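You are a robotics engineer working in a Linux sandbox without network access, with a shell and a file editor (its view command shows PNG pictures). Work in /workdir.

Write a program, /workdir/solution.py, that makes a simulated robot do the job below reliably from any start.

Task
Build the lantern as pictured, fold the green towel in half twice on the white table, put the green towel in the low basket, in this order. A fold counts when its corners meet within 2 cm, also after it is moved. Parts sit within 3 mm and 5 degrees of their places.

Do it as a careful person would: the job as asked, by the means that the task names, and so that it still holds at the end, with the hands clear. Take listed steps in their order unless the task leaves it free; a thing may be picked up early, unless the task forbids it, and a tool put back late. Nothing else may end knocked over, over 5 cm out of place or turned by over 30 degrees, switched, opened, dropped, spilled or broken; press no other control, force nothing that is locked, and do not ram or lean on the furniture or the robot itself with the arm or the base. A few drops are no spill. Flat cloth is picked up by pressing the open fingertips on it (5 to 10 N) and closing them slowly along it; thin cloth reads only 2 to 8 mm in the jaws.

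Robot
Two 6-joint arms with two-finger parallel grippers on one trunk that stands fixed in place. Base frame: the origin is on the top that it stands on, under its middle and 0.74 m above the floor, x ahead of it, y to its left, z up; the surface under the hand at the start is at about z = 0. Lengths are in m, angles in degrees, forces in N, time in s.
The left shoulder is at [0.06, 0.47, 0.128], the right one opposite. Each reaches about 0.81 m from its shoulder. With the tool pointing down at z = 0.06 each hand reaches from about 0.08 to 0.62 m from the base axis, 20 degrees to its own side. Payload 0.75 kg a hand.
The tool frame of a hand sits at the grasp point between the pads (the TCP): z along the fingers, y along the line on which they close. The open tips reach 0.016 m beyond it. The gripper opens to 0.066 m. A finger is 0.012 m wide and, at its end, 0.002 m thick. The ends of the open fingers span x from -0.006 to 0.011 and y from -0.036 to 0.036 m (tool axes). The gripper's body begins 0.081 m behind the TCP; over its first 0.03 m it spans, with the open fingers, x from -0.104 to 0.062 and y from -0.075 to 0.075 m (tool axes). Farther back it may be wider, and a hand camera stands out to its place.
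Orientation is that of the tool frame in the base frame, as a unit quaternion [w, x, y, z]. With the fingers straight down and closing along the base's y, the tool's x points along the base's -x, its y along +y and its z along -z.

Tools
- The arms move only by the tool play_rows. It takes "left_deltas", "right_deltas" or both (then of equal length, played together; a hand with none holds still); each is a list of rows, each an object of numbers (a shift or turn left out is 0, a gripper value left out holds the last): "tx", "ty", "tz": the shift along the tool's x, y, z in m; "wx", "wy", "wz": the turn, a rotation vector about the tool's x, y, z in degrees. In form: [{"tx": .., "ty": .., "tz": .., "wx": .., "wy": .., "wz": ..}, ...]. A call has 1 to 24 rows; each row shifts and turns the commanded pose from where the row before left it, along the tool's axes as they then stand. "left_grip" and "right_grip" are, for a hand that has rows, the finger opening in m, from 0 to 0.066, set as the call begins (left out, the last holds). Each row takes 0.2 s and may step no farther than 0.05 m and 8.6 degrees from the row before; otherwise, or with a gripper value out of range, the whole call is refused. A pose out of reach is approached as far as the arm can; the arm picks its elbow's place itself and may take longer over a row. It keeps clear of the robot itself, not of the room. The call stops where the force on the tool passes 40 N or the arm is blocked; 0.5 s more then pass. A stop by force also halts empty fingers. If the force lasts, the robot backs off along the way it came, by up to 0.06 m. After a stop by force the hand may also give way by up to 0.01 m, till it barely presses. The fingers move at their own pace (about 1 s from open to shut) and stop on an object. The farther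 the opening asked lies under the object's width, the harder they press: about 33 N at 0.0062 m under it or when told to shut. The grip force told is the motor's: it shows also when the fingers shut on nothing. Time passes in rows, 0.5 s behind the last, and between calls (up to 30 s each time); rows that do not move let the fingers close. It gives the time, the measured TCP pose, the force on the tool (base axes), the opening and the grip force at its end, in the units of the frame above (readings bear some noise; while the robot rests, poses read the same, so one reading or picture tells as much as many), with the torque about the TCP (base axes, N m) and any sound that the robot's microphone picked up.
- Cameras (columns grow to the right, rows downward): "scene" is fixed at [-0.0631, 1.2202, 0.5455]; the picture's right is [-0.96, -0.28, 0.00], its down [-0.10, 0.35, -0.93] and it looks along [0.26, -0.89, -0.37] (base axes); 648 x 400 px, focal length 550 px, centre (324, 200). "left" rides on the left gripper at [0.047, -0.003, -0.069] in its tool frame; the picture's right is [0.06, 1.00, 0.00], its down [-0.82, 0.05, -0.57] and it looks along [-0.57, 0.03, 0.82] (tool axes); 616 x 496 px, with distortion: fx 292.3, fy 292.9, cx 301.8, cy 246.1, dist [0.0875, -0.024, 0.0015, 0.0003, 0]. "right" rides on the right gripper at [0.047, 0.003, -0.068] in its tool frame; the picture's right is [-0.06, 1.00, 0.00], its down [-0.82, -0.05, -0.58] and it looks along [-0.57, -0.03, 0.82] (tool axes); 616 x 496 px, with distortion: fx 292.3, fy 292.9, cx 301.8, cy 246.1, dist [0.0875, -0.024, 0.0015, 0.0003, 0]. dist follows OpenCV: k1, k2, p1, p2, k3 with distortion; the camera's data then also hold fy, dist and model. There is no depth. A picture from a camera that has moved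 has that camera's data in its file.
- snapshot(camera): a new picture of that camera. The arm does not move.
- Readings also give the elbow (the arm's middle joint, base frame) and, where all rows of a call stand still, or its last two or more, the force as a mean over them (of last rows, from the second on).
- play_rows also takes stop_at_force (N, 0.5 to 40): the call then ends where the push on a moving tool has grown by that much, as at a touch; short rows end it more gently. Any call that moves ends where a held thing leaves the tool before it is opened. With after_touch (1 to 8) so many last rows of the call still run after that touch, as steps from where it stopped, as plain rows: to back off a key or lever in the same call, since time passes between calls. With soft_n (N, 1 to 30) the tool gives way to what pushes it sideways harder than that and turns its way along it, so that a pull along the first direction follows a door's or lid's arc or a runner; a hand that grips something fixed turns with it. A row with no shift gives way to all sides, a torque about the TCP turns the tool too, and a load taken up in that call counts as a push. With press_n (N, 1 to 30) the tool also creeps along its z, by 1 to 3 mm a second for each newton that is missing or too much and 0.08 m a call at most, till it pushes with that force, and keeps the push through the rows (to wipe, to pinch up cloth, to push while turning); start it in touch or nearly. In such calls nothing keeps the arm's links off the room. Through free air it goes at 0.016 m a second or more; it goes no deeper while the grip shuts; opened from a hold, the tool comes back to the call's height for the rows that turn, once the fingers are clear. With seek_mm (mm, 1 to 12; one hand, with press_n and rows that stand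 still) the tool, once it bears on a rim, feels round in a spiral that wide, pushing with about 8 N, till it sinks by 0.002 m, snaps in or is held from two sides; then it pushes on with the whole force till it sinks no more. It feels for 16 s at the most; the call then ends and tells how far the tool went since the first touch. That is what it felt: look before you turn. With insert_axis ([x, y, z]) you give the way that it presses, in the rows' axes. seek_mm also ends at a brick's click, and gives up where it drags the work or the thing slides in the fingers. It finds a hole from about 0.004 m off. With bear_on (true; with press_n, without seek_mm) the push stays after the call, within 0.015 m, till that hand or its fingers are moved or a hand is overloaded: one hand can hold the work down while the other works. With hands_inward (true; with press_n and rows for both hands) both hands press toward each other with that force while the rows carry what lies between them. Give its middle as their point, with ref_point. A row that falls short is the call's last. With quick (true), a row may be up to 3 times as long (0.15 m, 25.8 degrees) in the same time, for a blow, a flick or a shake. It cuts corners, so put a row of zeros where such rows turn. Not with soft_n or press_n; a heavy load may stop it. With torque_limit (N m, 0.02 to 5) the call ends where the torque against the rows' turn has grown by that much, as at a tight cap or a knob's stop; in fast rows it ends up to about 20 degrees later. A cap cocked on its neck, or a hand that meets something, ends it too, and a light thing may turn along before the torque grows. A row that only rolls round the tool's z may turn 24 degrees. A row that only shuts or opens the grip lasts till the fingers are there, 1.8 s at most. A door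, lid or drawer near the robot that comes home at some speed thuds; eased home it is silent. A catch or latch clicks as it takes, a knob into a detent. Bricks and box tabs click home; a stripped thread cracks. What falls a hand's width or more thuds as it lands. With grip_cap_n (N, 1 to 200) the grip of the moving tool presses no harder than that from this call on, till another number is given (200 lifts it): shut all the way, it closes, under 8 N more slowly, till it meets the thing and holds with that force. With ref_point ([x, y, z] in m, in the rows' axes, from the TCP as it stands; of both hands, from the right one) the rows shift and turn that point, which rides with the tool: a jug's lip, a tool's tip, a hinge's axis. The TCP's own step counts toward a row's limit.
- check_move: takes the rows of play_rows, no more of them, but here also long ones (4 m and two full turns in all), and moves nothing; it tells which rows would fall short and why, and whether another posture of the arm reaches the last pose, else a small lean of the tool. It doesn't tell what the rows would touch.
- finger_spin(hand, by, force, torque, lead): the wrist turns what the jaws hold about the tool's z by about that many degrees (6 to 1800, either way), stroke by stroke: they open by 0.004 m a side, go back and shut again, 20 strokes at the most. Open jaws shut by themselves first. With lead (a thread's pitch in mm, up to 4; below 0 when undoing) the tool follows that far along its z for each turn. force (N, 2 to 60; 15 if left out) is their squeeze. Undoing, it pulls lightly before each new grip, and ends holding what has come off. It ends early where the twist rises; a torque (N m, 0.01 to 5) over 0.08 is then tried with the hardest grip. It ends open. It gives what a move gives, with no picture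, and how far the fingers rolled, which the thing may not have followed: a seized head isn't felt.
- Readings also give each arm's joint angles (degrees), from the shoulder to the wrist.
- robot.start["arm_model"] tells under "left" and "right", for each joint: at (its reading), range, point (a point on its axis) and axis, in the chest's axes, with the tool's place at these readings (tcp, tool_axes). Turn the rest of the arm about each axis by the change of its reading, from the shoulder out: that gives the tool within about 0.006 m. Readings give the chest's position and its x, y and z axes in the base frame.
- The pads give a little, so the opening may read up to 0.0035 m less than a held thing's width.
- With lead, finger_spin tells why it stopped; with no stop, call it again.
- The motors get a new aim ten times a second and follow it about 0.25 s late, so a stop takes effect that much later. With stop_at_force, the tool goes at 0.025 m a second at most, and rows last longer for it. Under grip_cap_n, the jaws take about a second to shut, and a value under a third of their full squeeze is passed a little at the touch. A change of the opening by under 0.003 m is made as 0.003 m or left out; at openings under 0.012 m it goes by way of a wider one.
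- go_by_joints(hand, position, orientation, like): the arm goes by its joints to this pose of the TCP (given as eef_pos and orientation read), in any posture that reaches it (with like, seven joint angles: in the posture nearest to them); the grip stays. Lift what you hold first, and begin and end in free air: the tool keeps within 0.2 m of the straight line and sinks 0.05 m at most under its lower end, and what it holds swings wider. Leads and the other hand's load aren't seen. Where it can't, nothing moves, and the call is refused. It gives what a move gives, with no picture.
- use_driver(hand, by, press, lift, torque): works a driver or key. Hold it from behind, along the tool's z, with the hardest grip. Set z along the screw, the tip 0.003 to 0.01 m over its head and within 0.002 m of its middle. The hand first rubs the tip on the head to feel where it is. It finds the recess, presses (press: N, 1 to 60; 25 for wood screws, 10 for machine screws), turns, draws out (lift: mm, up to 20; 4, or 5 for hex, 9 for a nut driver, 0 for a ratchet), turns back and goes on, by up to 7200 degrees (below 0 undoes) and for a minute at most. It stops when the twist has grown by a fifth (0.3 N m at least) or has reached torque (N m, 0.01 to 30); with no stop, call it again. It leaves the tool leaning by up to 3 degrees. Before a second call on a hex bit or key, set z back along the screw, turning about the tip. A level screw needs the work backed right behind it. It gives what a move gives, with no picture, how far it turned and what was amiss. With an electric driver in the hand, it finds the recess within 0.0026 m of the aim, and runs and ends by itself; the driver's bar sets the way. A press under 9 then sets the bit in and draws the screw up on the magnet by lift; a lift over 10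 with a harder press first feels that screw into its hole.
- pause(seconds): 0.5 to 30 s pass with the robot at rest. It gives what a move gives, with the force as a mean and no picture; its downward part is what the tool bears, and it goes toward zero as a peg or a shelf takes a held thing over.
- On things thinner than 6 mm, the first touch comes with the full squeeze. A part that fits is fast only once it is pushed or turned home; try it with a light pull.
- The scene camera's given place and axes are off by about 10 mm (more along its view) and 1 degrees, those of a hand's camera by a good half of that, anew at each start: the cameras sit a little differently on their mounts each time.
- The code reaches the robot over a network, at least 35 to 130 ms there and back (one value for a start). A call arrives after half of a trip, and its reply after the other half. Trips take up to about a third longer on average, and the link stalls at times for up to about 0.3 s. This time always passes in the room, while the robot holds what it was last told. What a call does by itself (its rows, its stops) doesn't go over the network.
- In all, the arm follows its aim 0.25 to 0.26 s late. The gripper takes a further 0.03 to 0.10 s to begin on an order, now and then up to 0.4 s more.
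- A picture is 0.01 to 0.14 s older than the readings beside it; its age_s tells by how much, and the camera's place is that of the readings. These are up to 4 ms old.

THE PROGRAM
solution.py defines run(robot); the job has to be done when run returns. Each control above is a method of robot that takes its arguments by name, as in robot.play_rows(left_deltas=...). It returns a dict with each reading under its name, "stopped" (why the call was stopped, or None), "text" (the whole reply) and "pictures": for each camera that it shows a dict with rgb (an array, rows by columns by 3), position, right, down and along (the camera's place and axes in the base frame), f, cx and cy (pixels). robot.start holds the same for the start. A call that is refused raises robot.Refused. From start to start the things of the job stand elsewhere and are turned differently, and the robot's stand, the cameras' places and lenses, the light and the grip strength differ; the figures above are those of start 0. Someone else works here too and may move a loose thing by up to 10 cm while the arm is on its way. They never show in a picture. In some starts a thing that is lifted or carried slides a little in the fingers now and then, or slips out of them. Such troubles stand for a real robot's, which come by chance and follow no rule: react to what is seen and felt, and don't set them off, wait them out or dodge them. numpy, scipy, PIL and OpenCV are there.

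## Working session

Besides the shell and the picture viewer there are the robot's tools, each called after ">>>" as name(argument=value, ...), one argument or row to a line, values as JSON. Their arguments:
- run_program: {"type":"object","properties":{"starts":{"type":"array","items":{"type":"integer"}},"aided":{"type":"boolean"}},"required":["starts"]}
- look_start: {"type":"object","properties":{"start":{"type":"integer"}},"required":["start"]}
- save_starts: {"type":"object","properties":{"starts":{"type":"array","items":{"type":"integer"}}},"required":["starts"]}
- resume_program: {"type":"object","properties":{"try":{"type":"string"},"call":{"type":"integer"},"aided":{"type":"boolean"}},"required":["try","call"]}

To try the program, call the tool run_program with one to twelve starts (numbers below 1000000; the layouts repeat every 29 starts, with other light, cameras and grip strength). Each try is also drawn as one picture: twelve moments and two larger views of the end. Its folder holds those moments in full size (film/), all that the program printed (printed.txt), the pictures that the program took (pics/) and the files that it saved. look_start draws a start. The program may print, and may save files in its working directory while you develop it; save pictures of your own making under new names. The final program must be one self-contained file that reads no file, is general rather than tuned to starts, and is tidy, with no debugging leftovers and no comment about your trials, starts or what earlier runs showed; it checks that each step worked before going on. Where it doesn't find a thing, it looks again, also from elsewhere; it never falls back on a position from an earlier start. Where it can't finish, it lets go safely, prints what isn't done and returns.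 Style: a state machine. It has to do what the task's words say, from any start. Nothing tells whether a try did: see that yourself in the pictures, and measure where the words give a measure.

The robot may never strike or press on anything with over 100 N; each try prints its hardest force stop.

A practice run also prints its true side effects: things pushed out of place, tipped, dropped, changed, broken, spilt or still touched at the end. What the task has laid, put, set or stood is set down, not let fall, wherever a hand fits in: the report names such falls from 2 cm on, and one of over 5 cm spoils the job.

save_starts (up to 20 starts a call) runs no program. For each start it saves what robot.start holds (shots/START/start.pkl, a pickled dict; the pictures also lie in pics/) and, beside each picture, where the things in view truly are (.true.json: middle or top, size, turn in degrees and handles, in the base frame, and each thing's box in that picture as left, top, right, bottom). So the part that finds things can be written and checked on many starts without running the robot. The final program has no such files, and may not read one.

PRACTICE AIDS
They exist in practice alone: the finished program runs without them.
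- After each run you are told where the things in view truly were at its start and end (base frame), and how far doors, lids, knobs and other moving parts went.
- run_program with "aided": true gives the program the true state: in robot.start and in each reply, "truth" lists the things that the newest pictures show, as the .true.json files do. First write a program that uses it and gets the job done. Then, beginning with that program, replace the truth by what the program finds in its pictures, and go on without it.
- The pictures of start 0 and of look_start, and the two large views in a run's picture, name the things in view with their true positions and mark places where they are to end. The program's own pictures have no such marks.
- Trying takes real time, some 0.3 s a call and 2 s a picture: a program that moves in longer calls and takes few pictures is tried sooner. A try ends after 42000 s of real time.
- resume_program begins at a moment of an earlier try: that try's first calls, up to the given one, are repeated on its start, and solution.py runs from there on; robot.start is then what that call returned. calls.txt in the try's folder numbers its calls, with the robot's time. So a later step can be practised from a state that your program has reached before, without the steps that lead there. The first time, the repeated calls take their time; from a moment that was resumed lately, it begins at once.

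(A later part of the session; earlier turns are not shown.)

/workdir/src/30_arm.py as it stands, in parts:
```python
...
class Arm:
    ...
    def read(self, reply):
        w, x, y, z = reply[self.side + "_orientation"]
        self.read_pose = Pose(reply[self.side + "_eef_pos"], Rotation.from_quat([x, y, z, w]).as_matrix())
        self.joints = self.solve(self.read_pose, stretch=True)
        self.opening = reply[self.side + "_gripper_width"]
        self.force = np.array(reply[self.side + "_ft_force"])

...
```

>>> resume_program(
  try="115_start233",
  call=303,
  aided=true,
)

```text
start 233: the program ran to its end; ended at 541 s after 4 calls; force stops 1, the hardest at 51 N; side effects: none; picture: runs/116_start233/film.png
truly, at the start (base frame, m): lantern foot middle [0.278, 0.164, 0.015], turned -119.0 degrees; lantern cup middle [0.156, 0.237, 0.007], turned 17.0 degrees; lantern glass middle [0.491, 0.194, 0.035], turned 159.0 degrees; lantern band middle [0.36, 0.308, 0.008], turned 86.0 degrees; lantern crown middle [0.021, 0.215, 0.013], turned 52.0 degrees; green towel middle [0.391, -0.103, 0.004], its own corners [[0.258, -0.337, 0.003], [0.399, -0.212, 0.008], [0.509, 0.139, 0.003], [0.422, -0.044, 0.008]], 81% lying open; white table top [0.35, -0.1, 0.0], turned -90.0 degrees; low basket top [0.365, -0.463, 0.004], turned -88.0 degrees; leaflet middle [0.645, -0.083, 0.133], turned -91.0 degrees; laundry powder box middle [0.7, 0.25, 0.118], turned -90.0 degrees; low basket middle [0.365, -0.463, 0.034], turned -88.0 degrees; parts bin middle [0.65, 0.46, 0.063], turned -90.0 degrees
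truly, at the end (base frame, m): lantern foot middle [0.378, 0.439, 0.015], turned -63.0 degrees; lantern glass middle [0.379, 0.439, 0.059], turned 173.0 degrees; lantern band middle [0.378, 0.439, 0.032], turned 115.0 degrees; lantern crown middle [0.38, 0.44, 0.1], turned 153.0 degrees; green towel middle [0.26, 0.075, 0.006], its own corners [[0.191, -0.152, 0.003], [0.194, -0.162, 0.006], [0.189, 0.293, 0.011], [0.192, 0.304, 0.003]], 51% lying open; white table top [0.35, -0.1, 0.0], turned -90.0 degrees; low basket top [0.365, -0.463, 0.004], turned -88.0 degrees; low basket middle [0.365, -0.463, 0.034], turned -88.0 degrees; parts bin middle [0.65, 0.46, 0.063], turned -90.0 degrees; laundry powder box middle [0.7, 0.25, 0.118], turned -90.0 degrees; parts bin middle [0.395, -0.66, 0.063], turned -90.0 degrees
fold_twice: stopped in row 7 (left hand): the force on the tool passed its limit at 51 N (the readings are from after the stop)
```

```bash
cd /workdir && cut -c1-150 runs/116*/notes.txt | sed 's/  */ /g' | head -24
```

```text
== fold_twice call 303 real 0
# 0
corner [188.7 304. ] 361.0 268.0 0.99 0.98
STOPPED 307 stopped in row 7 (left hand): the force on the tool passed its limit at 51 N (the readings are from after the stop); the commanded pose is
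TROUBLE stopped in row 7 (left hand): the force on the tool passed its limit at 51 N (the readings are from after the stop)
== end let_go call 307 real 7
```

```bash
cd /workdir && for s in 234 239 236 232 251; do echo $s; awk '/== pick_up_towel/{f=1} f&&/^(pinch|shut|TRUTH)/{print (p&&!n++)?p "\n" $0:$0} /^TRUTH/{if(!f)p=$0} /== lay_in/{exit}' runs/115_start$s/notes.txt | cut -d'|' -f1 | sed 's/  */ /g' | head -5; done; grep -n -A22 "== pick_part" runs/115_start231/notes.txt | awk '/pick glass/{f=1} f{print}' | grep -v "#" | head -24 | cut -c1-170
```

```text
234
TRUTH 204,-141,3 205,-148,8 204,-164,10 200,-145,19 
pinch right depth 48.0 edge [ 9.9 4.2 0.8 -0.9 -0.9] nod 0 touch 2.5
shut 8.3
TRUTH 200,-137,3 201,-129,39 202,-131,61 194,-121,51 
TRUTH 175,-12,140 205,-54,343 206,-53,367 197,-36,357 
239
TRUTH 196,-127,3 198,-137,5 214,-161,4 204,-142,19 
pinch right depth 48.0 edge [16.3 7.7 3.8 -0.2 1.9] nod -3 touch 1.8
shut 11.5
TRUTH 178,-126,3 198,-139,10 191,-140,41 182,-103,56 
TRUTH 172,-23,184 238,-92,305 186,-60,338 182,-34,355 
236
TRUTH 200,-138,3 198,-151,7 204,-165,8 200,-148,19 
pinch right depth 45.1 edge [ 7. 1.7 -1.7 -2.6 -2.6] nod 0 touch 2.2
shut 7.1
TRUTH 174,-118,3 172,-129,20 173,-131,42 171,-121,42 
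TRUTH 174,-118,3 172,-129,20 173,-131,42 171,-121,42 
232
TRUTH 201,-135,3 204,-145,6 212,-162,8 206,-145,20 
pinch right depth 48.0 edge [12. 5.8 1.9 -0.5 0.2] nod 0 touch 1.7
shut 12.0
TRUTH 210,-128,32 212,-131,49 218,-131,70 208,-110,65 
TRUTH 211,-53,341 212,-56,357 218,-60,376 210,-40,371 
251
TRUTH 184,11,3 185,0,6 189,-17,6 180,2,18 
pinch right depth 38.6 edge [13.6 7.7 2.3 0.2 0.3] nod -3 touch 2.5
shut 10.8
TRUTH 188,12,27 188,9,44 196,7,64 185,19,57 
TRUTH 198,74,317 191,73,335 195,63,353 184,76,347 
140-pick glass -14.4 0 [397.3 386.   -0.7] [1.00 1.00]
142-pick glass -14.4 0 [397.4 385.9  -1.1] [1.00 0.97]
143-gripped 60.9 [ 1.   0.1 -0.1] [ 0.5 -0.3  8.9]
145-held [ 3.5 -0.  65.9] [ 0.1 -0.1] [1.00 0.86] 60.9
146-== fit_part call 184 real 272
147-STOPPED 186 stopped in row 6 (left hand): the held thing left the tool; the commanded pose is now the measured one
148-TROUBLE stopped in row 6 (left hand): the held thing left the tool
149-== put_back call 186 real 276
150-== check_part call 189 real 279
152-foot [466.1 480.3  -0.3] [1.00 0.57]
153-after None None None
155-foot [466.3 480.6  -0. ] [1.00 0.64]
156-after None None None
158-foot [466.4 480.6   0.1] [1.00 0.63]
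159-after None None None
--
165:== pick_part call 199 real 294
187-TROUBLE the glass is not in sight
--
202:== pick_part call 255 real 370
224-TROUBLE the glass is not in sight
--
239:== pick_part call 311 real 447
261-TROUBLE the glass is not in sight
```

```bash
cd /workdir && sed -n 1,22p src/50_lantern.py; sed -n 38,160p src/50_lantern.py
```

```text
# ---------------------------------------------------------------- building the lantern

SEAT = {FOOT: 0.0, CUP: 0.024, TEALIGHT: 0.0287, GLASS: 0.024, BAND: 0.024, CROWN: 0.088}    # above the table
MOUTH = {FOOT: 0.0, CUP: 0.030, TEALIGHT: 0.038, GLASS: 0.030, BAND: 0.094, CROWN: 0.094}   # where it enters
# Where the fingertips take each part: how far ahead of them its axis is, their height on it and its width there.
# The band is wider than the jaws open, so it is taken by a chord.
GRIP = {FOOT: (0.0, 0.025, 0.055), CUP: (0.0, 0.008, 0.045), TEALIGHT: (0.0, 0.010, 0.038),
        GLASS: (0.0, 0.050, 0.062), BAND: (0.019, 0.003, 0.065), CROWN: (0.0, 0.008, 0.064)}
BAND_SQUEEZE = 0.0626                                      # a harder grip would shoot it out of the jaws
CLEAR_HEIGHT = 0.135

# Looks over the left arm's side of the table: bearing, reach, height, yaw from the bearing, lean.
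SURVEY = [(-35, 0.33, 0.23, 0, 15), (-65, 0.33, 0.23, 0, 10), (-75, 0.17, 0.22, -15, -3), (-35, 0.16, 0.22, 0, -3),
          (5, 0.17, 0.22, 10, -3), (0, 0.33, 0.23, 0, 15), (-5, 0.36, 0.21, -75, 10), (-25, 0.44, 0.20, -110, 5),
          (-55, 0.42, 0.20, 80, 10), (-65, 0.30, 0.19, 60, 20)]
SURVEY_AGAIN = [(-45, 0.42, 0.2, 20, 10), (-20, 0.42, 0.2, 0, 10), (5, 0.42, 0.2, 10, 10), (25, 0.28, 0.22, 0, 5),
                (-15, 0.25, 0.2, 30, 0), (-55, 0.24, 0.2, -30, 0), (-70, 0.38, 0.2, -50, 5), (-80, 0.26, 0.2, -45, 5),
                (-40, 0.30, 0.2, 150, 0), (-60, 0.44, 0.2, 0, 5)]




def is_lying(part):
    return part.tilt() > 45


class Lantern:
    """The left arm's work: it finds the parts and fits them together one by one."""

    def __init__(self, rig):
        self.rig, self.arm = rig, rig.left
        self.places = {}                   # where each loose part, and the foot, stands
        self.fitted = []                   # parts that sit on the foot
        self.views, self.ground = [], None
        self.held = None                   # pose of the part in the hand, tool frame
        self.taken_at = None               # the hand's pose when it took that part
        self.width, self.lean, self.tries = 0.0, 0.0, 0
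        self.tilt = np.eye(3)              # of the part in turn, if it lies askew or on its side
        self.stood_at = None               # where that part last stood upright on the table
        self.foot_lost = self.part_lost = False

    def stack(self, foot=None):
        foot = self.places[FOOT] if foot is None else foot
        return {shape: Pose(foot + UP * SEAT[shape]) for shape in [FOOT] + self.fitted}

    def standing(self, but=None):
        things = {**{shape: Pose(place) for shape, place in self.places.items()}, **self.stack()}
        return {shape: pose for shape, pose in things.items() if shape is not but}

    def look_around(self, stations):
        views = []
        for bearing, reach, height, yaw, lean in stations:
            place = at_height(self.arm.shoulder + direction(bearing) * reach, height)
            self.arm.travel(Pose(place, hand_axes(bearing + yaw, lean)), CLEAR_HEIGHT, OPEN)
            views.append(self.arm.look())
        return views

    def sightings_in(self, views, slack):
        for view in views:
            view.place()
        found = [sight(view, shape, Pose(place), self.standing(but=shape), slack, least=0.72)
                 for view in views for shape, place in self.places.items()]
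        return [s for s in found if s and s.extent > 0.4 and colour_fits(s)]

    def survey(self):
        """Finds all parts and calibrates the left arm on them."""
        views = self.look_around(SURVEY)
        self.arm.get_to_know_camera(views)
        for slack, stations in ((0.06, []), (0.015, []), (0.015, SURVEY_AGAIN)):
            views += self.look_around(stations)
            for view in views:
                view.place()
            sightings = agreed([s for view in views for s in spot_parts(view, PARTS, slack)], 1.2 * slack)
            if len(sightings) < 6:
                raise Trouble("hardly any of the lantern's parts are in sight")
            self.places = calibrate([self.arm], sightings, {})
            if slack < 0.05 and len(self.places) == len(PARTS):
                self.views = views
                return
        raise Trouble("some of the lantern's parts are not in sight")

    def calibrate_other_arm(self, arm):
        """The right arm looks at the same parts, so that both arms agree on where things are."""
        nearest = sorted(self.places.values(), key=lambda place: place[1])
        views = []
        for i, (bearing, reach, height, twist) in enumerate([(55, 0.33, 0.25, 0), (70, 0.45, 0.17, -35), (62, 0.56, 0.24, 35),
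                                                             (50, 0.52, 0.27, -30), (72, 0.55, 0.16, 30), (65, 0.42, 0.30, 0),
                                                             (72, 0.37, 0.17, 30)]):
            place = at_height(arm.shoulder + direction(bearing) * reach, height)
            pose = arm.viewpoint(place, nearest[i % 3], twist)
            if arm.reaches(pose):
                arm.go(pose, OPEN)
                views.append(arm.look())
        arm.get_to_know_camera(views)
        for view in views:
            view.place()
        sightings = [s for view in views for s in spot_parts(view, PARTS, 0.08)]
        sightings = [s for s in sightings if length(s.pose.p - self.places[s.shape]) < 0.11]
        if len(sightings) < 3:
            raise Trouble("the right hand does not see the lantern's parts")
        calibrate([arm], sightings, self.places)
        sightings = self.sightings_in(self.views + views, 0.01)
        self.places.update(calibrate([self.arm, arm], sightings, {}))
        for view in self.views:
            view.place()
        self.ground = Ground(self.views, self.places, self.arm.shoulder)

    def gripping(self, shape, part, yaw, lean):
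        """The hand's pose when it holds a part that has this pose; yaw and lean count as if the part stood upright."""
        ahead, height, _ = GRIP[shape]
        height += 0.004 * np.sin(np.radians(abs(lean)))
        return part.shifted(-UP * 0.007 * is_lying(part)) * tips_at(UP * height - direction(yaw) * ahead, hand_axes(yaw, lean))

    def opening_for(self, shape):
        return min(OPEN, GRIP[shape][2] + 0.012)

    def rated_ways(self, shape, part, yaws, leans, headroom=0.06):
        """The yaws and leans at which the hand can take a part that has this pose, rated by their ease and the room round it."""
        posts = [(*pose.p[:2], other.radius, pose.p[2] + other.height) for other, pose in self.standing(but=shape).items()
                 if length((pose.p - part.p)[:2]) > 0.015]
        base = self.arm.shoulder[:2]
        posts = np.array(posts + [(*base, 0.11, 0.012), (*base, 0.06, 0.2), (0, 0, 0.05, 0.5)])
        hull, bearing = hand_hull(self.opening_for(shape)), self.arm.bearing(part.p)
        ways = []
        for lean in leans:
            for yaw in yaws:
                pose = self.gripping(shape, part, yaw, lean)
                joints = [self.arm.joints_for(p, margin=5) for p in (pose, pose.shifted(UP * headroom))]
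                if all(q is not None and q[2] > 36 for q in joints):
                    points = pose.outward(hull)
                    room = min(clearance(points, posts), 0.02) + min(self.ground.chart.lookup(self.ground.room, points).min(), 0.01)
                    awkward = 0.7 * abs(lean + 10) if shape is BAND else (0.5 if lean < 0 else 0.2) * abs(lean)
                    ways.append((room / MM - awkward - 0.04 * abs(wrapped(yaw - bearing)), yaw, lean))
        return ways

    def best_way(self, shape, part, leans, headroom=0.06):
        widest = 160 if shape is BAND else 130
        yaws = self.arm.bearing(part.p) + np.arange(-widest, widest, 10) + 3.7 * self.tries % 10
        ways = self.rated_ways(shape, part, yaws, leans, headroom)
        if not ways:
            raise Trouble(f"the {shape.name} is out of reach")
        return max(ways)[1:]
```

```bash
cd /workdir && sed -n 196,495p src/50_lantern.py
```

```text
        if any(length((found.pose.p - pose.p)[:2]) < 0.8 * (shape.radius + other.radius) for other, pose in others.items()):
            return False
        self.places[shape] = at_height(found.pose.p, 0)
        return True

    def look_for(self, shape):
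        """Looks for a part that is not where it was: from near by, then from all over."""
        arm, was = self.arm, self.places[shape]
        stations = sorted(SURVEY + SURVEY_AGAIN, key=lambda s: length(
            (arm.shoulder + direction(s[0]) * s[1] + direction(s[0] + s[3]) * 0.08 - was)[:2]))
        self.tilt, self.part_lost = np.eye(3), False
        for station in stations:
            view, = self.look_around([station])
            found = [s for s in spot_parts(view, PARTS, 0.012) if s.shape is shape]
            if found:
                self.places[shape] = at_height(found[0].pose.p, 0)
            if self.find_foot(view, 0.12) if shape is FOOT else found or self.find_loose(view, shape):
                return
            lying = shape is GLASS and spot_lying(view, shape)
            if lying:
                self.places[shape], self.tilt = lying.p, lying.R
                note("lying", lying.p / MM, heading(lying.R[:, 2]))
                return
        self.part_lost = True
        raise Trouble(f"the {shape.name} is not in sight")

    def carry(self, shape, goal):
        """Takes the held part to a pose: round the other things rather than over them, and no higher than it takes."""
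        arm, things, hull = self.arm, self.standing(but=shape), hand_hull(self.arm.opening)
        start, end = (at_height((pose * self.held).p, 0) for pose in (arm.target, goal))
        ways = []
        for aside in (0.0, 0.04, -0.04, 0.08, -0.08, 0.12, -0.12):
            bend = np.cross(UP, unit(end - start)) * aside
            way = np.vstack([np.linspace(start, (start + end) / 2 + bend, 10), np.linspace((start + end) / 2 + bend, end, 10)])
            gaps = {other: np.linalg.norm(way[:, :2] - pose.p[:2], axis=1).min() for other, pose in things.items()}
            height = max([0.02] + [things[other].p[2] + other.height for other in things if gaps[other] < 0.17]) + 0.022 + GRIP[shape][1]
            free = min([0.01] + [gaps[other] - other.radius - shape.radius for other in self.places if other not in (shape, FOOT)])
            poses = [arm.target.toward(goal, share).shifted(bend * (1 - abs(2 * share - 1))) for share in (0.25, 0.5, 0.75)]
            room = min(0.025, *(self.ground.chart.lookup(self.ground.room, pose.outward(hull)).min() for pose in poses))
            middle = arm.above(poses[1], height)
            if not aside or arm.reaches(middle):
                ways.append((free + room - 0.15 * abs(aside), height, [middle] if aside else []))
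        _, height, stops = max(ways, key=lambda way: way[0])
        for pose in stops + [goal]:
            arm.travel(pose, height)

    def site(self):
        """Where to build: a spot with room round it, in easy reach and well away from the towel."""
        spots = self.ground.chart.points().reshape(-1, 3)
        reach = np.linalg.norm(spots[:, :2] - self.arm.shoulder[:2], axis=1)
        gaps = np.min([np.linalg.norm(spots - place, axis=1) - shape.radius
                       for shape, place in self.places.items() if shape is not FOOT], axis=0) - FOOT.radius
        room = self.ground.room.ravel()
        merit = (2 * np.minimum(gaps, 0.045) + np.minimum(spots[:, 1] - self.ground.towel_side, 0.29) + np.minimum(room, 0.12)
                 - 0.3 * np.maximum(np.abs(reach - 0.32) - 0.05, 0))
        staying = np.linalg.norm(spots - self.places[FOOT], axis=1) < 0.005
        usable = (gaps > 0.015) & (room > 0.07) & (self.ground.bare_room.ravel() > 0.03) & (0.2 < reach) & (reach < 0.45)
        return spots[np.where(staying, merit + 0.015, np.where(usable, merit, -1)).argmax()]

    def pick(self, shape):
        arm, part = self.arm, Pose(self.places[shape], self.tilt)
        level, askew = part.p[2] if part.p[2] > 0.01 else 0.0, part.tilt() > 1
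        self.tries += 1
        if is_lying(part):
            yaw, self.lean, part = self.way_to_lying(shape, part)
            over = UP * (shape.radius + 0.015)
        else:
            yaw, self.lean = self.best_way(shape, part, range(-20, 36, 5))
            over = part.R[:, 2] * (shape.height - GRIP[shape][1] + 0.004)
        back = -direction(yaw) * (0.005 if shape is BAND else 0.0)       # the band is nudged into the jaws
        lookout = self.gripping(shape, part.shifted(over), yaw, self.lean) * Pose([0.012, 0, -0.045])
        arm.travel(lookout, CLEAR_HEIGHT, self.opening_for(shape))
        for slack in (0.012, 0.003):
            found = sight(arm.look(), shape, part, self.standing(but=shape), slack, lean=4 if askew else 0.3, least=0.55)
            if not found:
                self.look_for(shape)
                raise Trouble(f"the {shape.name} has been moved")
            ray = found.pose.p - found.view.camera.p
            place = found.pose.p + ray * (np.clip(found.pose.p[2], level - 0.002, level + 0.004) - found.pose.p[2]) / ray[2]
            part = Pose(place, tipped(found.pose.R[:, 2] * [1, 1, not is_lying(part)]) if askew else part.R)
            hover = self.gripping(shape, part.shifted(over + back), yaw, self.lean)
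            note("pick", shape.name, yaw, self.lean, place / MM, found)
            for attempt in range(6):
                miss = (hover.outward(TIPS) - arm.tips) @ about_z(yaw)
                if length(miss) < 0.002 and abs(miss[1]) < max(0.0005, (self.opening_for(shape) - GRIP[shape][2]) / 5):
                    break
                arm.play(arm.ease_down(hover, 0.005))
                if slack > 0.01:
                    break
        self.places[shape], self.tilt = place, part.R
        self.stood_at = self.stood_at if level else place
        grip = self.gripping(shape, part, yaw, self.lean)
        arm.move(grip.shifted(back), grip.shifted(-1.4 * back), step=0.003, free=False)
        for attempt in range(3):
            high = arm.tips[2] - grip.outward(TIPS)[2]
            if abs(high) < 0.001:
                break
            if high > 0.005:
                raise Trouble(f"a finger has come down on the {shape.name}")
            arm.move(arm.target.shifted(-UP * high), step=0.001, free=False)
        if shape is BAND:
            place = self.places[BAND] = at_height(arm.tips + direction(yaw) * GRIP[BAND][0], place[2])
        arm.hold_still(5, grip=BAND_SQUEEZE if shape is BAND else 0)
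        self.held, self.taken_at, self.width = arm.pose.inverse() * Pose(place, part.R), arm.target, arm.opening
        note("gripped", arm.opening / MM, (arm.pose.p - arm.target.p) / MM, arm.force)
        if abs(arm.opening - GRIP[shape][2]) > (0.0008 if shape is BAND else 0.005):
            raise Trouble(f"the fingers have missed the {shape.name}")
        arm.move(arm.target.shifted(unit(over) * 0.04), step=0.01)
        self.measure_held(shape, arm.look(), 0.005, 4 if askew else 1.5)

    def is_holding(self):
        least = BAND_SQUEEZE + 0.0006 if self.width > BAND_SQUEEZE + 0.0015 else max(0.03, self.width - 0.003)
        return self.held is not None and least < self.arm.opening < self.width + 0.002

    def measure_held(self, shape, view, slack=0.004, lean=1.5):
        found = sight(view, shape, view.tool * self.held, self.standing(but=shape), slack, lean, least=0.5)
        if not found or not self.is_holding():
            raise Trouble(f"the {shape.name} is not held as it should be")
        self.held = view.tool.inverse() * found.pose
        note("held", self.held.p / MM, found.pose.R[:2, 2] * 57.3, found, self.arm.opening / MM)

    def measure_seat(self, shape, view, slack):
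        """The lantern's axis at table level, from the outlines of the foot and the glass; None if neither shows."""
        in_hand = {shape: view.tool * self.held}
        seen = self.find_foot(view, slack, in_hand)
        found = [self.places[FOOT]] if seen else []
        foot, things = self.places[FOOT], {**self.standing(), **in_hand}
        glass = GLASS in self.fitted and sight(view, GLASS, things.pop(GLASS), things, least=0.6)
        if glass and glass.extent > 0.2:
            ray = glass.pose.outward(UP * GLASS.height) - view.camera.p
            rim = view.camera.p + ray * (foot[2] + SEAT[GLASS] + GLASS.height - view.camera.p[2]) / ray[2]
            note("glass", rim / MM, glass)
            if length((rim - foot)[:2]) < 0.004:
                found.append(at_height(rim, foot[2]))
        return np.mean(found, axis=0) if found else None

    def upright(self, yaw):
        """The hand's axes that have the held part upright."""
        R = hand_axes(yaw, self.lean)
        return turned(np.degrees(np.cross(R @ self.held.R[:, 2], UP))) @ R

    def holding_at(self, place, R):
        return Pose(place - R @ self.held.p, R)

    def let_go(self, shape):
        arm = self.arm
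        start = arm.target.shifted(UP * np.clip(arm.pose.p[2] - arm.target.p[2], 0.0, 0.01))
        if length(start.p - arm.target.p) > 0.001:
            arm.move(start.shifted(-UP * 0.0005), free=False)
        for attempt in range(3):
            arm.hold_still(3, grip=self.opening_for(shape))
            if arm.opening > self.opening_for(shape) - (0.0005 if shape is BAND else 0.003):
                break
            arm.hold_still(2, grip=arm.opening - 0.005)        # the gripper ignores an order that changes too little
        self.held = None
        away = -unit(at_height(start.R[:, 2] - start.R[:, 0], 0))
        if shape is BAND:
            start = start.shifted(away * 0.025 + UP * 0.002)
        arm.move(start, start.shifted(UP * 0.02), start.shifted(UP * 0.05 + away * 0.001 * max(self.lean, 0)), step=0.006)

    def put_back(self, shape):
        """Frees the hand; a part that it still holds goes back where it was taken."""
        arm = self.arm
        arm.hold_still(1)
        if self.is_holding() and length(arm.target.p - self.taken_at.p) > 0.003:
            self.carry(shape, self.taken_at.shifted(UP * 0.02))
            arm.move(self.taken_at, step=0.004, free=False)
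        self.let_go(shape)

    def set_down(self, shape, place):
        arm = self.arm
        R = self.upright(self.best_way(shape, Pose(place), [self.lean])[0])
        self.carry(shape, self.holding_at(place + UP * 0.02, R))
        self.measure_held(shape, arm.look())
        arm.move(self.holding_at(place - UP * 0.003, R), step=0.003, free=False)
        self.places[shape], self.tilt = at_height((arm.pose * self.held).p, 0), np.eye(3)
        self.let_go(shape)

    def lookouts(self, shape, view):
        """Poses near that of the view from which the foot should show beside the held part, the best first."""
        rated = []
        for shift in Chart((-0.12, -0.12), (0.13, 0.13), 0.06).points(0.05).reshape(-1, 3):
            pose = view.tool.shifted(shift)
            if self.arm.reaches(pose) and self.ground.chart.lookup(self.ground.room, pose.p[None]) > 0.08:
                things = {**self.stack(self.places[FOOT] - shift), shape: view.tool * self.held}
                outline = Outline(view, FOOT, things.pop(FOOT), things)
                shown = view.shows(outline.pixels).sum() if len(outline.pixels) else 0
                rated.append((shown / outline.whole - 1.5 * length(shift), pose))
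        return [pose for _, pose in sorted(rated, key=lambda entry: -entry[0])[:4]]

    def carry_to_lantern(self, shape):
        """Brings the held part over the lantern, also if that has been moved; gives the hand's yaw and the axis."""
        arm = self.arm
        top = max(SEAT[other] + other.height for other in self.stack())
        for attempt in range(3):
            foot = self.places[FOOT]
            yaw, _ = self.best_way(shape, Pose(foot + UP * SEAT[shape]), [self.lean], top + 0.03 - SEAT[shape])
            self.carry(shape, self.holding_at(foot + UP * (top + 0.02), self.upright(yaw)))
            view = arm.look()
            self.measure_held(shape, view)
            if self.find_foot(view, 0.012, {shape: view.tool * self.held}):
                return yaw, self.places[FOOT]
            for lookout in self.lookouts(shape, view):
                arm.go(lookout)
                view = arm.look()
                if self.find_foot(view, 0.12, {shape: view.tool * self.held}):
                    break
            else:
                break
            if length(self.places[FOOT] - foot) < 0.01:
                return yaw, self.places[FOOT]
        self.foot_lost = True
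        raise Trouble("the foot is not where it was")

    def fit(self, shape):
        """Pecks at the seat, in a widening search, till the part goes in; then lowers it home."""
        arm = self.arm
        yaw, axis = self.carry_to_lantern(shape)
        hover = max(MOUTH[shape] + 0.004, *(SEAT[other] + other.height for other in self.stack()))
        hover += 0.016 if shape is TEALIGHT else 0.0           # any lower, its outline mingles with the cup's
        nudge = np.zeros(3)

        def height():
            return (arm.pose * self.held).p[2] - axis[2]

        for attempt in range(12):
            R = self.upright(yaw)
            arm.play(arm.ease_down(self.holding_at(axis + nudge + UP * hover, R), 0.005))
            view = arm.look()
            self.measure_held(shape, view)
            nudge = 0.5 * nudge - 0.6 * at_height((arm.pose * self.held).p - axis, 0)
            measured = self.measure_seat(shape, view, 0.003)
            axis = axis if measured is None else measured
            aim = axis + nudge + direction(137.5 * attempt) * 0.0008 * np.sqrt(max(0, attempt - 1))
            arm.play(arm.ease_down(self.holding_at(aim + UP * (MOUTH[shape] - 0.005), R), 0.010), free=False)
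            note("peck", ((arm.pose * self.held).p - axis - UP * MOUTH[shape]) / MM, arm.force)
            if height() > MOUTH[shape] - 0.002:
                continue
            for depth in (0.004, 0.007):
                arm.move(self.holding_at(aim + UP * (SEAT[shape] - depth), R), step=0.003, free=False)
                note("down", ((arm.pose * self.held).p - axis - UP * SEAT[shape]) / MM, arm.force, arm.opening / MM)
                if height() > SEAT[shape] - depth + 0.0015:
                    break
            else:
                self.foot_lost = True
                raise Trouble(f"the {shape.name} meets no seat")
            if not self.is_holding():
                raise Trouble(f"the {shape.name} has slipped")
            if height() < SEAT[shape] + 0.0015:
                self.let_go(shape)
                return
        raise Trouble(f"the {shape.name} does not go in")

    def band_shows(self, view):
        """Whether the lower end of the glass, seen from the side, is covered by something dark."""
        foot = self.places[FOOT]
        spokes = np.array([direction(heading(view.camera.p - foot) + angle) for angle in range(-50, 51, 5)])
        band, glass = (np.median([sample(view.light, view.project(foot + spokes * radius + UP * (SEAT[BAND] + z)))[:, 0] for z in heights])
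                       for radius, heights in ((BAND.radius, (0.012, 0.014)), (GLASS.radius, (0.024, 0.03))))
        note("band", band * 100, glass * 100)
        return band < 0.5 * glass

    def is_seated(self, shape):
        """Looks whether the part sits in its place; one that lies askew on the lantern is noted as loose there."""
        arm = self.arm
        for turn in (None, 0, 50, -50):
            if turn is not None:
                yaw = arm.bearing(self.places[FOOT]) + turn
                back, height = (0.11, 0.09) if shape is BAND else (0.05, 0.15)
                pose = arm.viewpoint(self.places[FOOT] - direction(yaw) * back + UP * height, self.places[FOOT] + UP * SEAT[shape])
                if not arm.reaches(pose, pose.shifted(UP * 0.06)):
                    continue
                arm.travel(pose, CLEAR_HEIGHT)
            elif shape is BAND:
                continue
            view = arm.look()
            if not self.find_foot(view, 0.006, {shape: Pose(self.places[FOOT] + UP * SEAT[shape])}):
                continue
            if shape is BAND:
                return self.band_shows(view)
            seat = self.places[FOOT] + UP * SEAT[shape]
            askew = (Pose(seat + UP * 0.005 + direction(angle) * 0.003, tipped(UP - direction(angle) * 0.25)) for angle in range(0, 360, 45))
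            found = (sight(view, shape, Pose(seat), self.standing(but=shape), 0.004, lean=3, least=0.65)
                     or clearest(sight(view, shape, guess, self.standing(but=shape), 0.004, lean=5, least=0.75) for guess in askew))
            note("after", found and (found.pose.p - seat) / MM, found and found.pose.tilt(), found)
            if found and found.extent > 0.3 and found.pose.p[2] > seat[2] - 0.003 and (shape is GLASS or colour_fits(found)):
                if length((found.pose.p - seat)[:2]) < 0.004 and found.pose.p[2] < seat[2] + 0.0025 and found.pose.tilt() < 4:
                    return True
                if turn is not None:
                    self.places[shape], self.tilt = found.pose.p, tipped(found.pose.R[:, 2])
                    return False
        return False

    def accept(self, shape):
        self.fitted.append(shape)
        self.tilt = np.eye(3)
        del self.places[shape]
```

```bash
cd /workdir && python3 - <<'E'
import glob,re
n=0
for f in sorted(glob.glob('runs/*/notes.txt')):
    L=open(f).read().split('\n'); part=None; st=None; had=False
    for i,l in enumerate(L):
        if l.startswith('=='): st=l.split()[1]
        if l.startswith('pick '): part=l.split()[1]; had|=part=='glass'
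        if l.startswith('STOPPED') and 'left the tool' in l and part=='glass' and st in('pick_part','fit_part'):
            nxt=[x[:34] for x in L[i+2:] if x.startswith(('TROUBLE','lying','pick '))][:4]
            print(f.split('/')[1],st,re.search(r'row \d+',l).group(),nxt)
    n+=had
print(n)
E
ls runs/115_start231/film | tr '\n' ' '; grep -n "^#" runs/115_start231/notes.txt | sed -n '38,50p' | tr '\n' ' '
```

```text
029_start107 pick_part row 4 ['pick glass -28.6 30 [572.5 170.7  ', 'pick glass -28.6 30 [572.2 170.5  ']
031_start106 pick_part row 5 ['pick glass -4.1 0 [481.4 414.7  -0', 'pick glass -4.1 0 [481.7 414.5  -0', 'pick band 19.4 -10 [290.  615.5  -', 'pick band 19.4 -10 [289.7 615.5  -']
068_start120 pick_part row 5 ['pick glass 24.6 35 [548.9 315.2  -', 'pick glass 24.6 35 [548.6 315.2  -', 'pick band -91.6 -10 [ 69.5 243.   ', 'pick band -91.6 -10 [ 69.4 243.1  ']
093_start191 fit_part row 5 ['TROUBLE the glass does not sit in ', 'TROUBLE the glass is not in sight', 'TROUBLE the glass is not in sight', 'TROUBLE the glass is not in sight']
102_start205 fit_part row 6 ['TROUBLE the glass does not sit in ', 'TROUBLE the glass is not in sight', 'TROUBLE the glass is not in sight', 'TROUBLE the glass is not in sight']
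115_start231 fit_part row 6 ['TROUBLE the glass does not sit in ', 'TROUBLE the glass is not in sight', 'TROUBLE the glass does not sit in ', 'TROUBLE the glass is not in sight']
115_start237 pick_part row 4 ['pick glass -26.3 0 [461.1 296.4  -', 'pick glass -26.3 0 [460.9 296.5  -', 'pick band -44.6 -10 [556.2 320.7  ', 'pick band -44.6 -10 [555.9 320.8  ']
115_start242 pick_part row 5 ['pick glass 8.8 0 [367.  501.   -0.', 'pick glass 8.8 0 [366.8 501.1  -1.', 'pick band -148.9 -20 [582.  509.2 ', 'pick band -148.9 -20 [581.2 509.1 ']
114
00_0s.png 01_24s.png 02_74s.png 03_102s.png 04_129s.png 05_189s.png 06_241s.png 07_334s.png 08_418s.png 09_522s.png 10_722s.png 11_766s.png 62:# 37 63:# 38 69:# 39 71:# 40 74:# 41 81:# 42 82:# 43 85:# 44 88:# 45 94:# 46 96:# 47 99:# 48 102:# 49 
```

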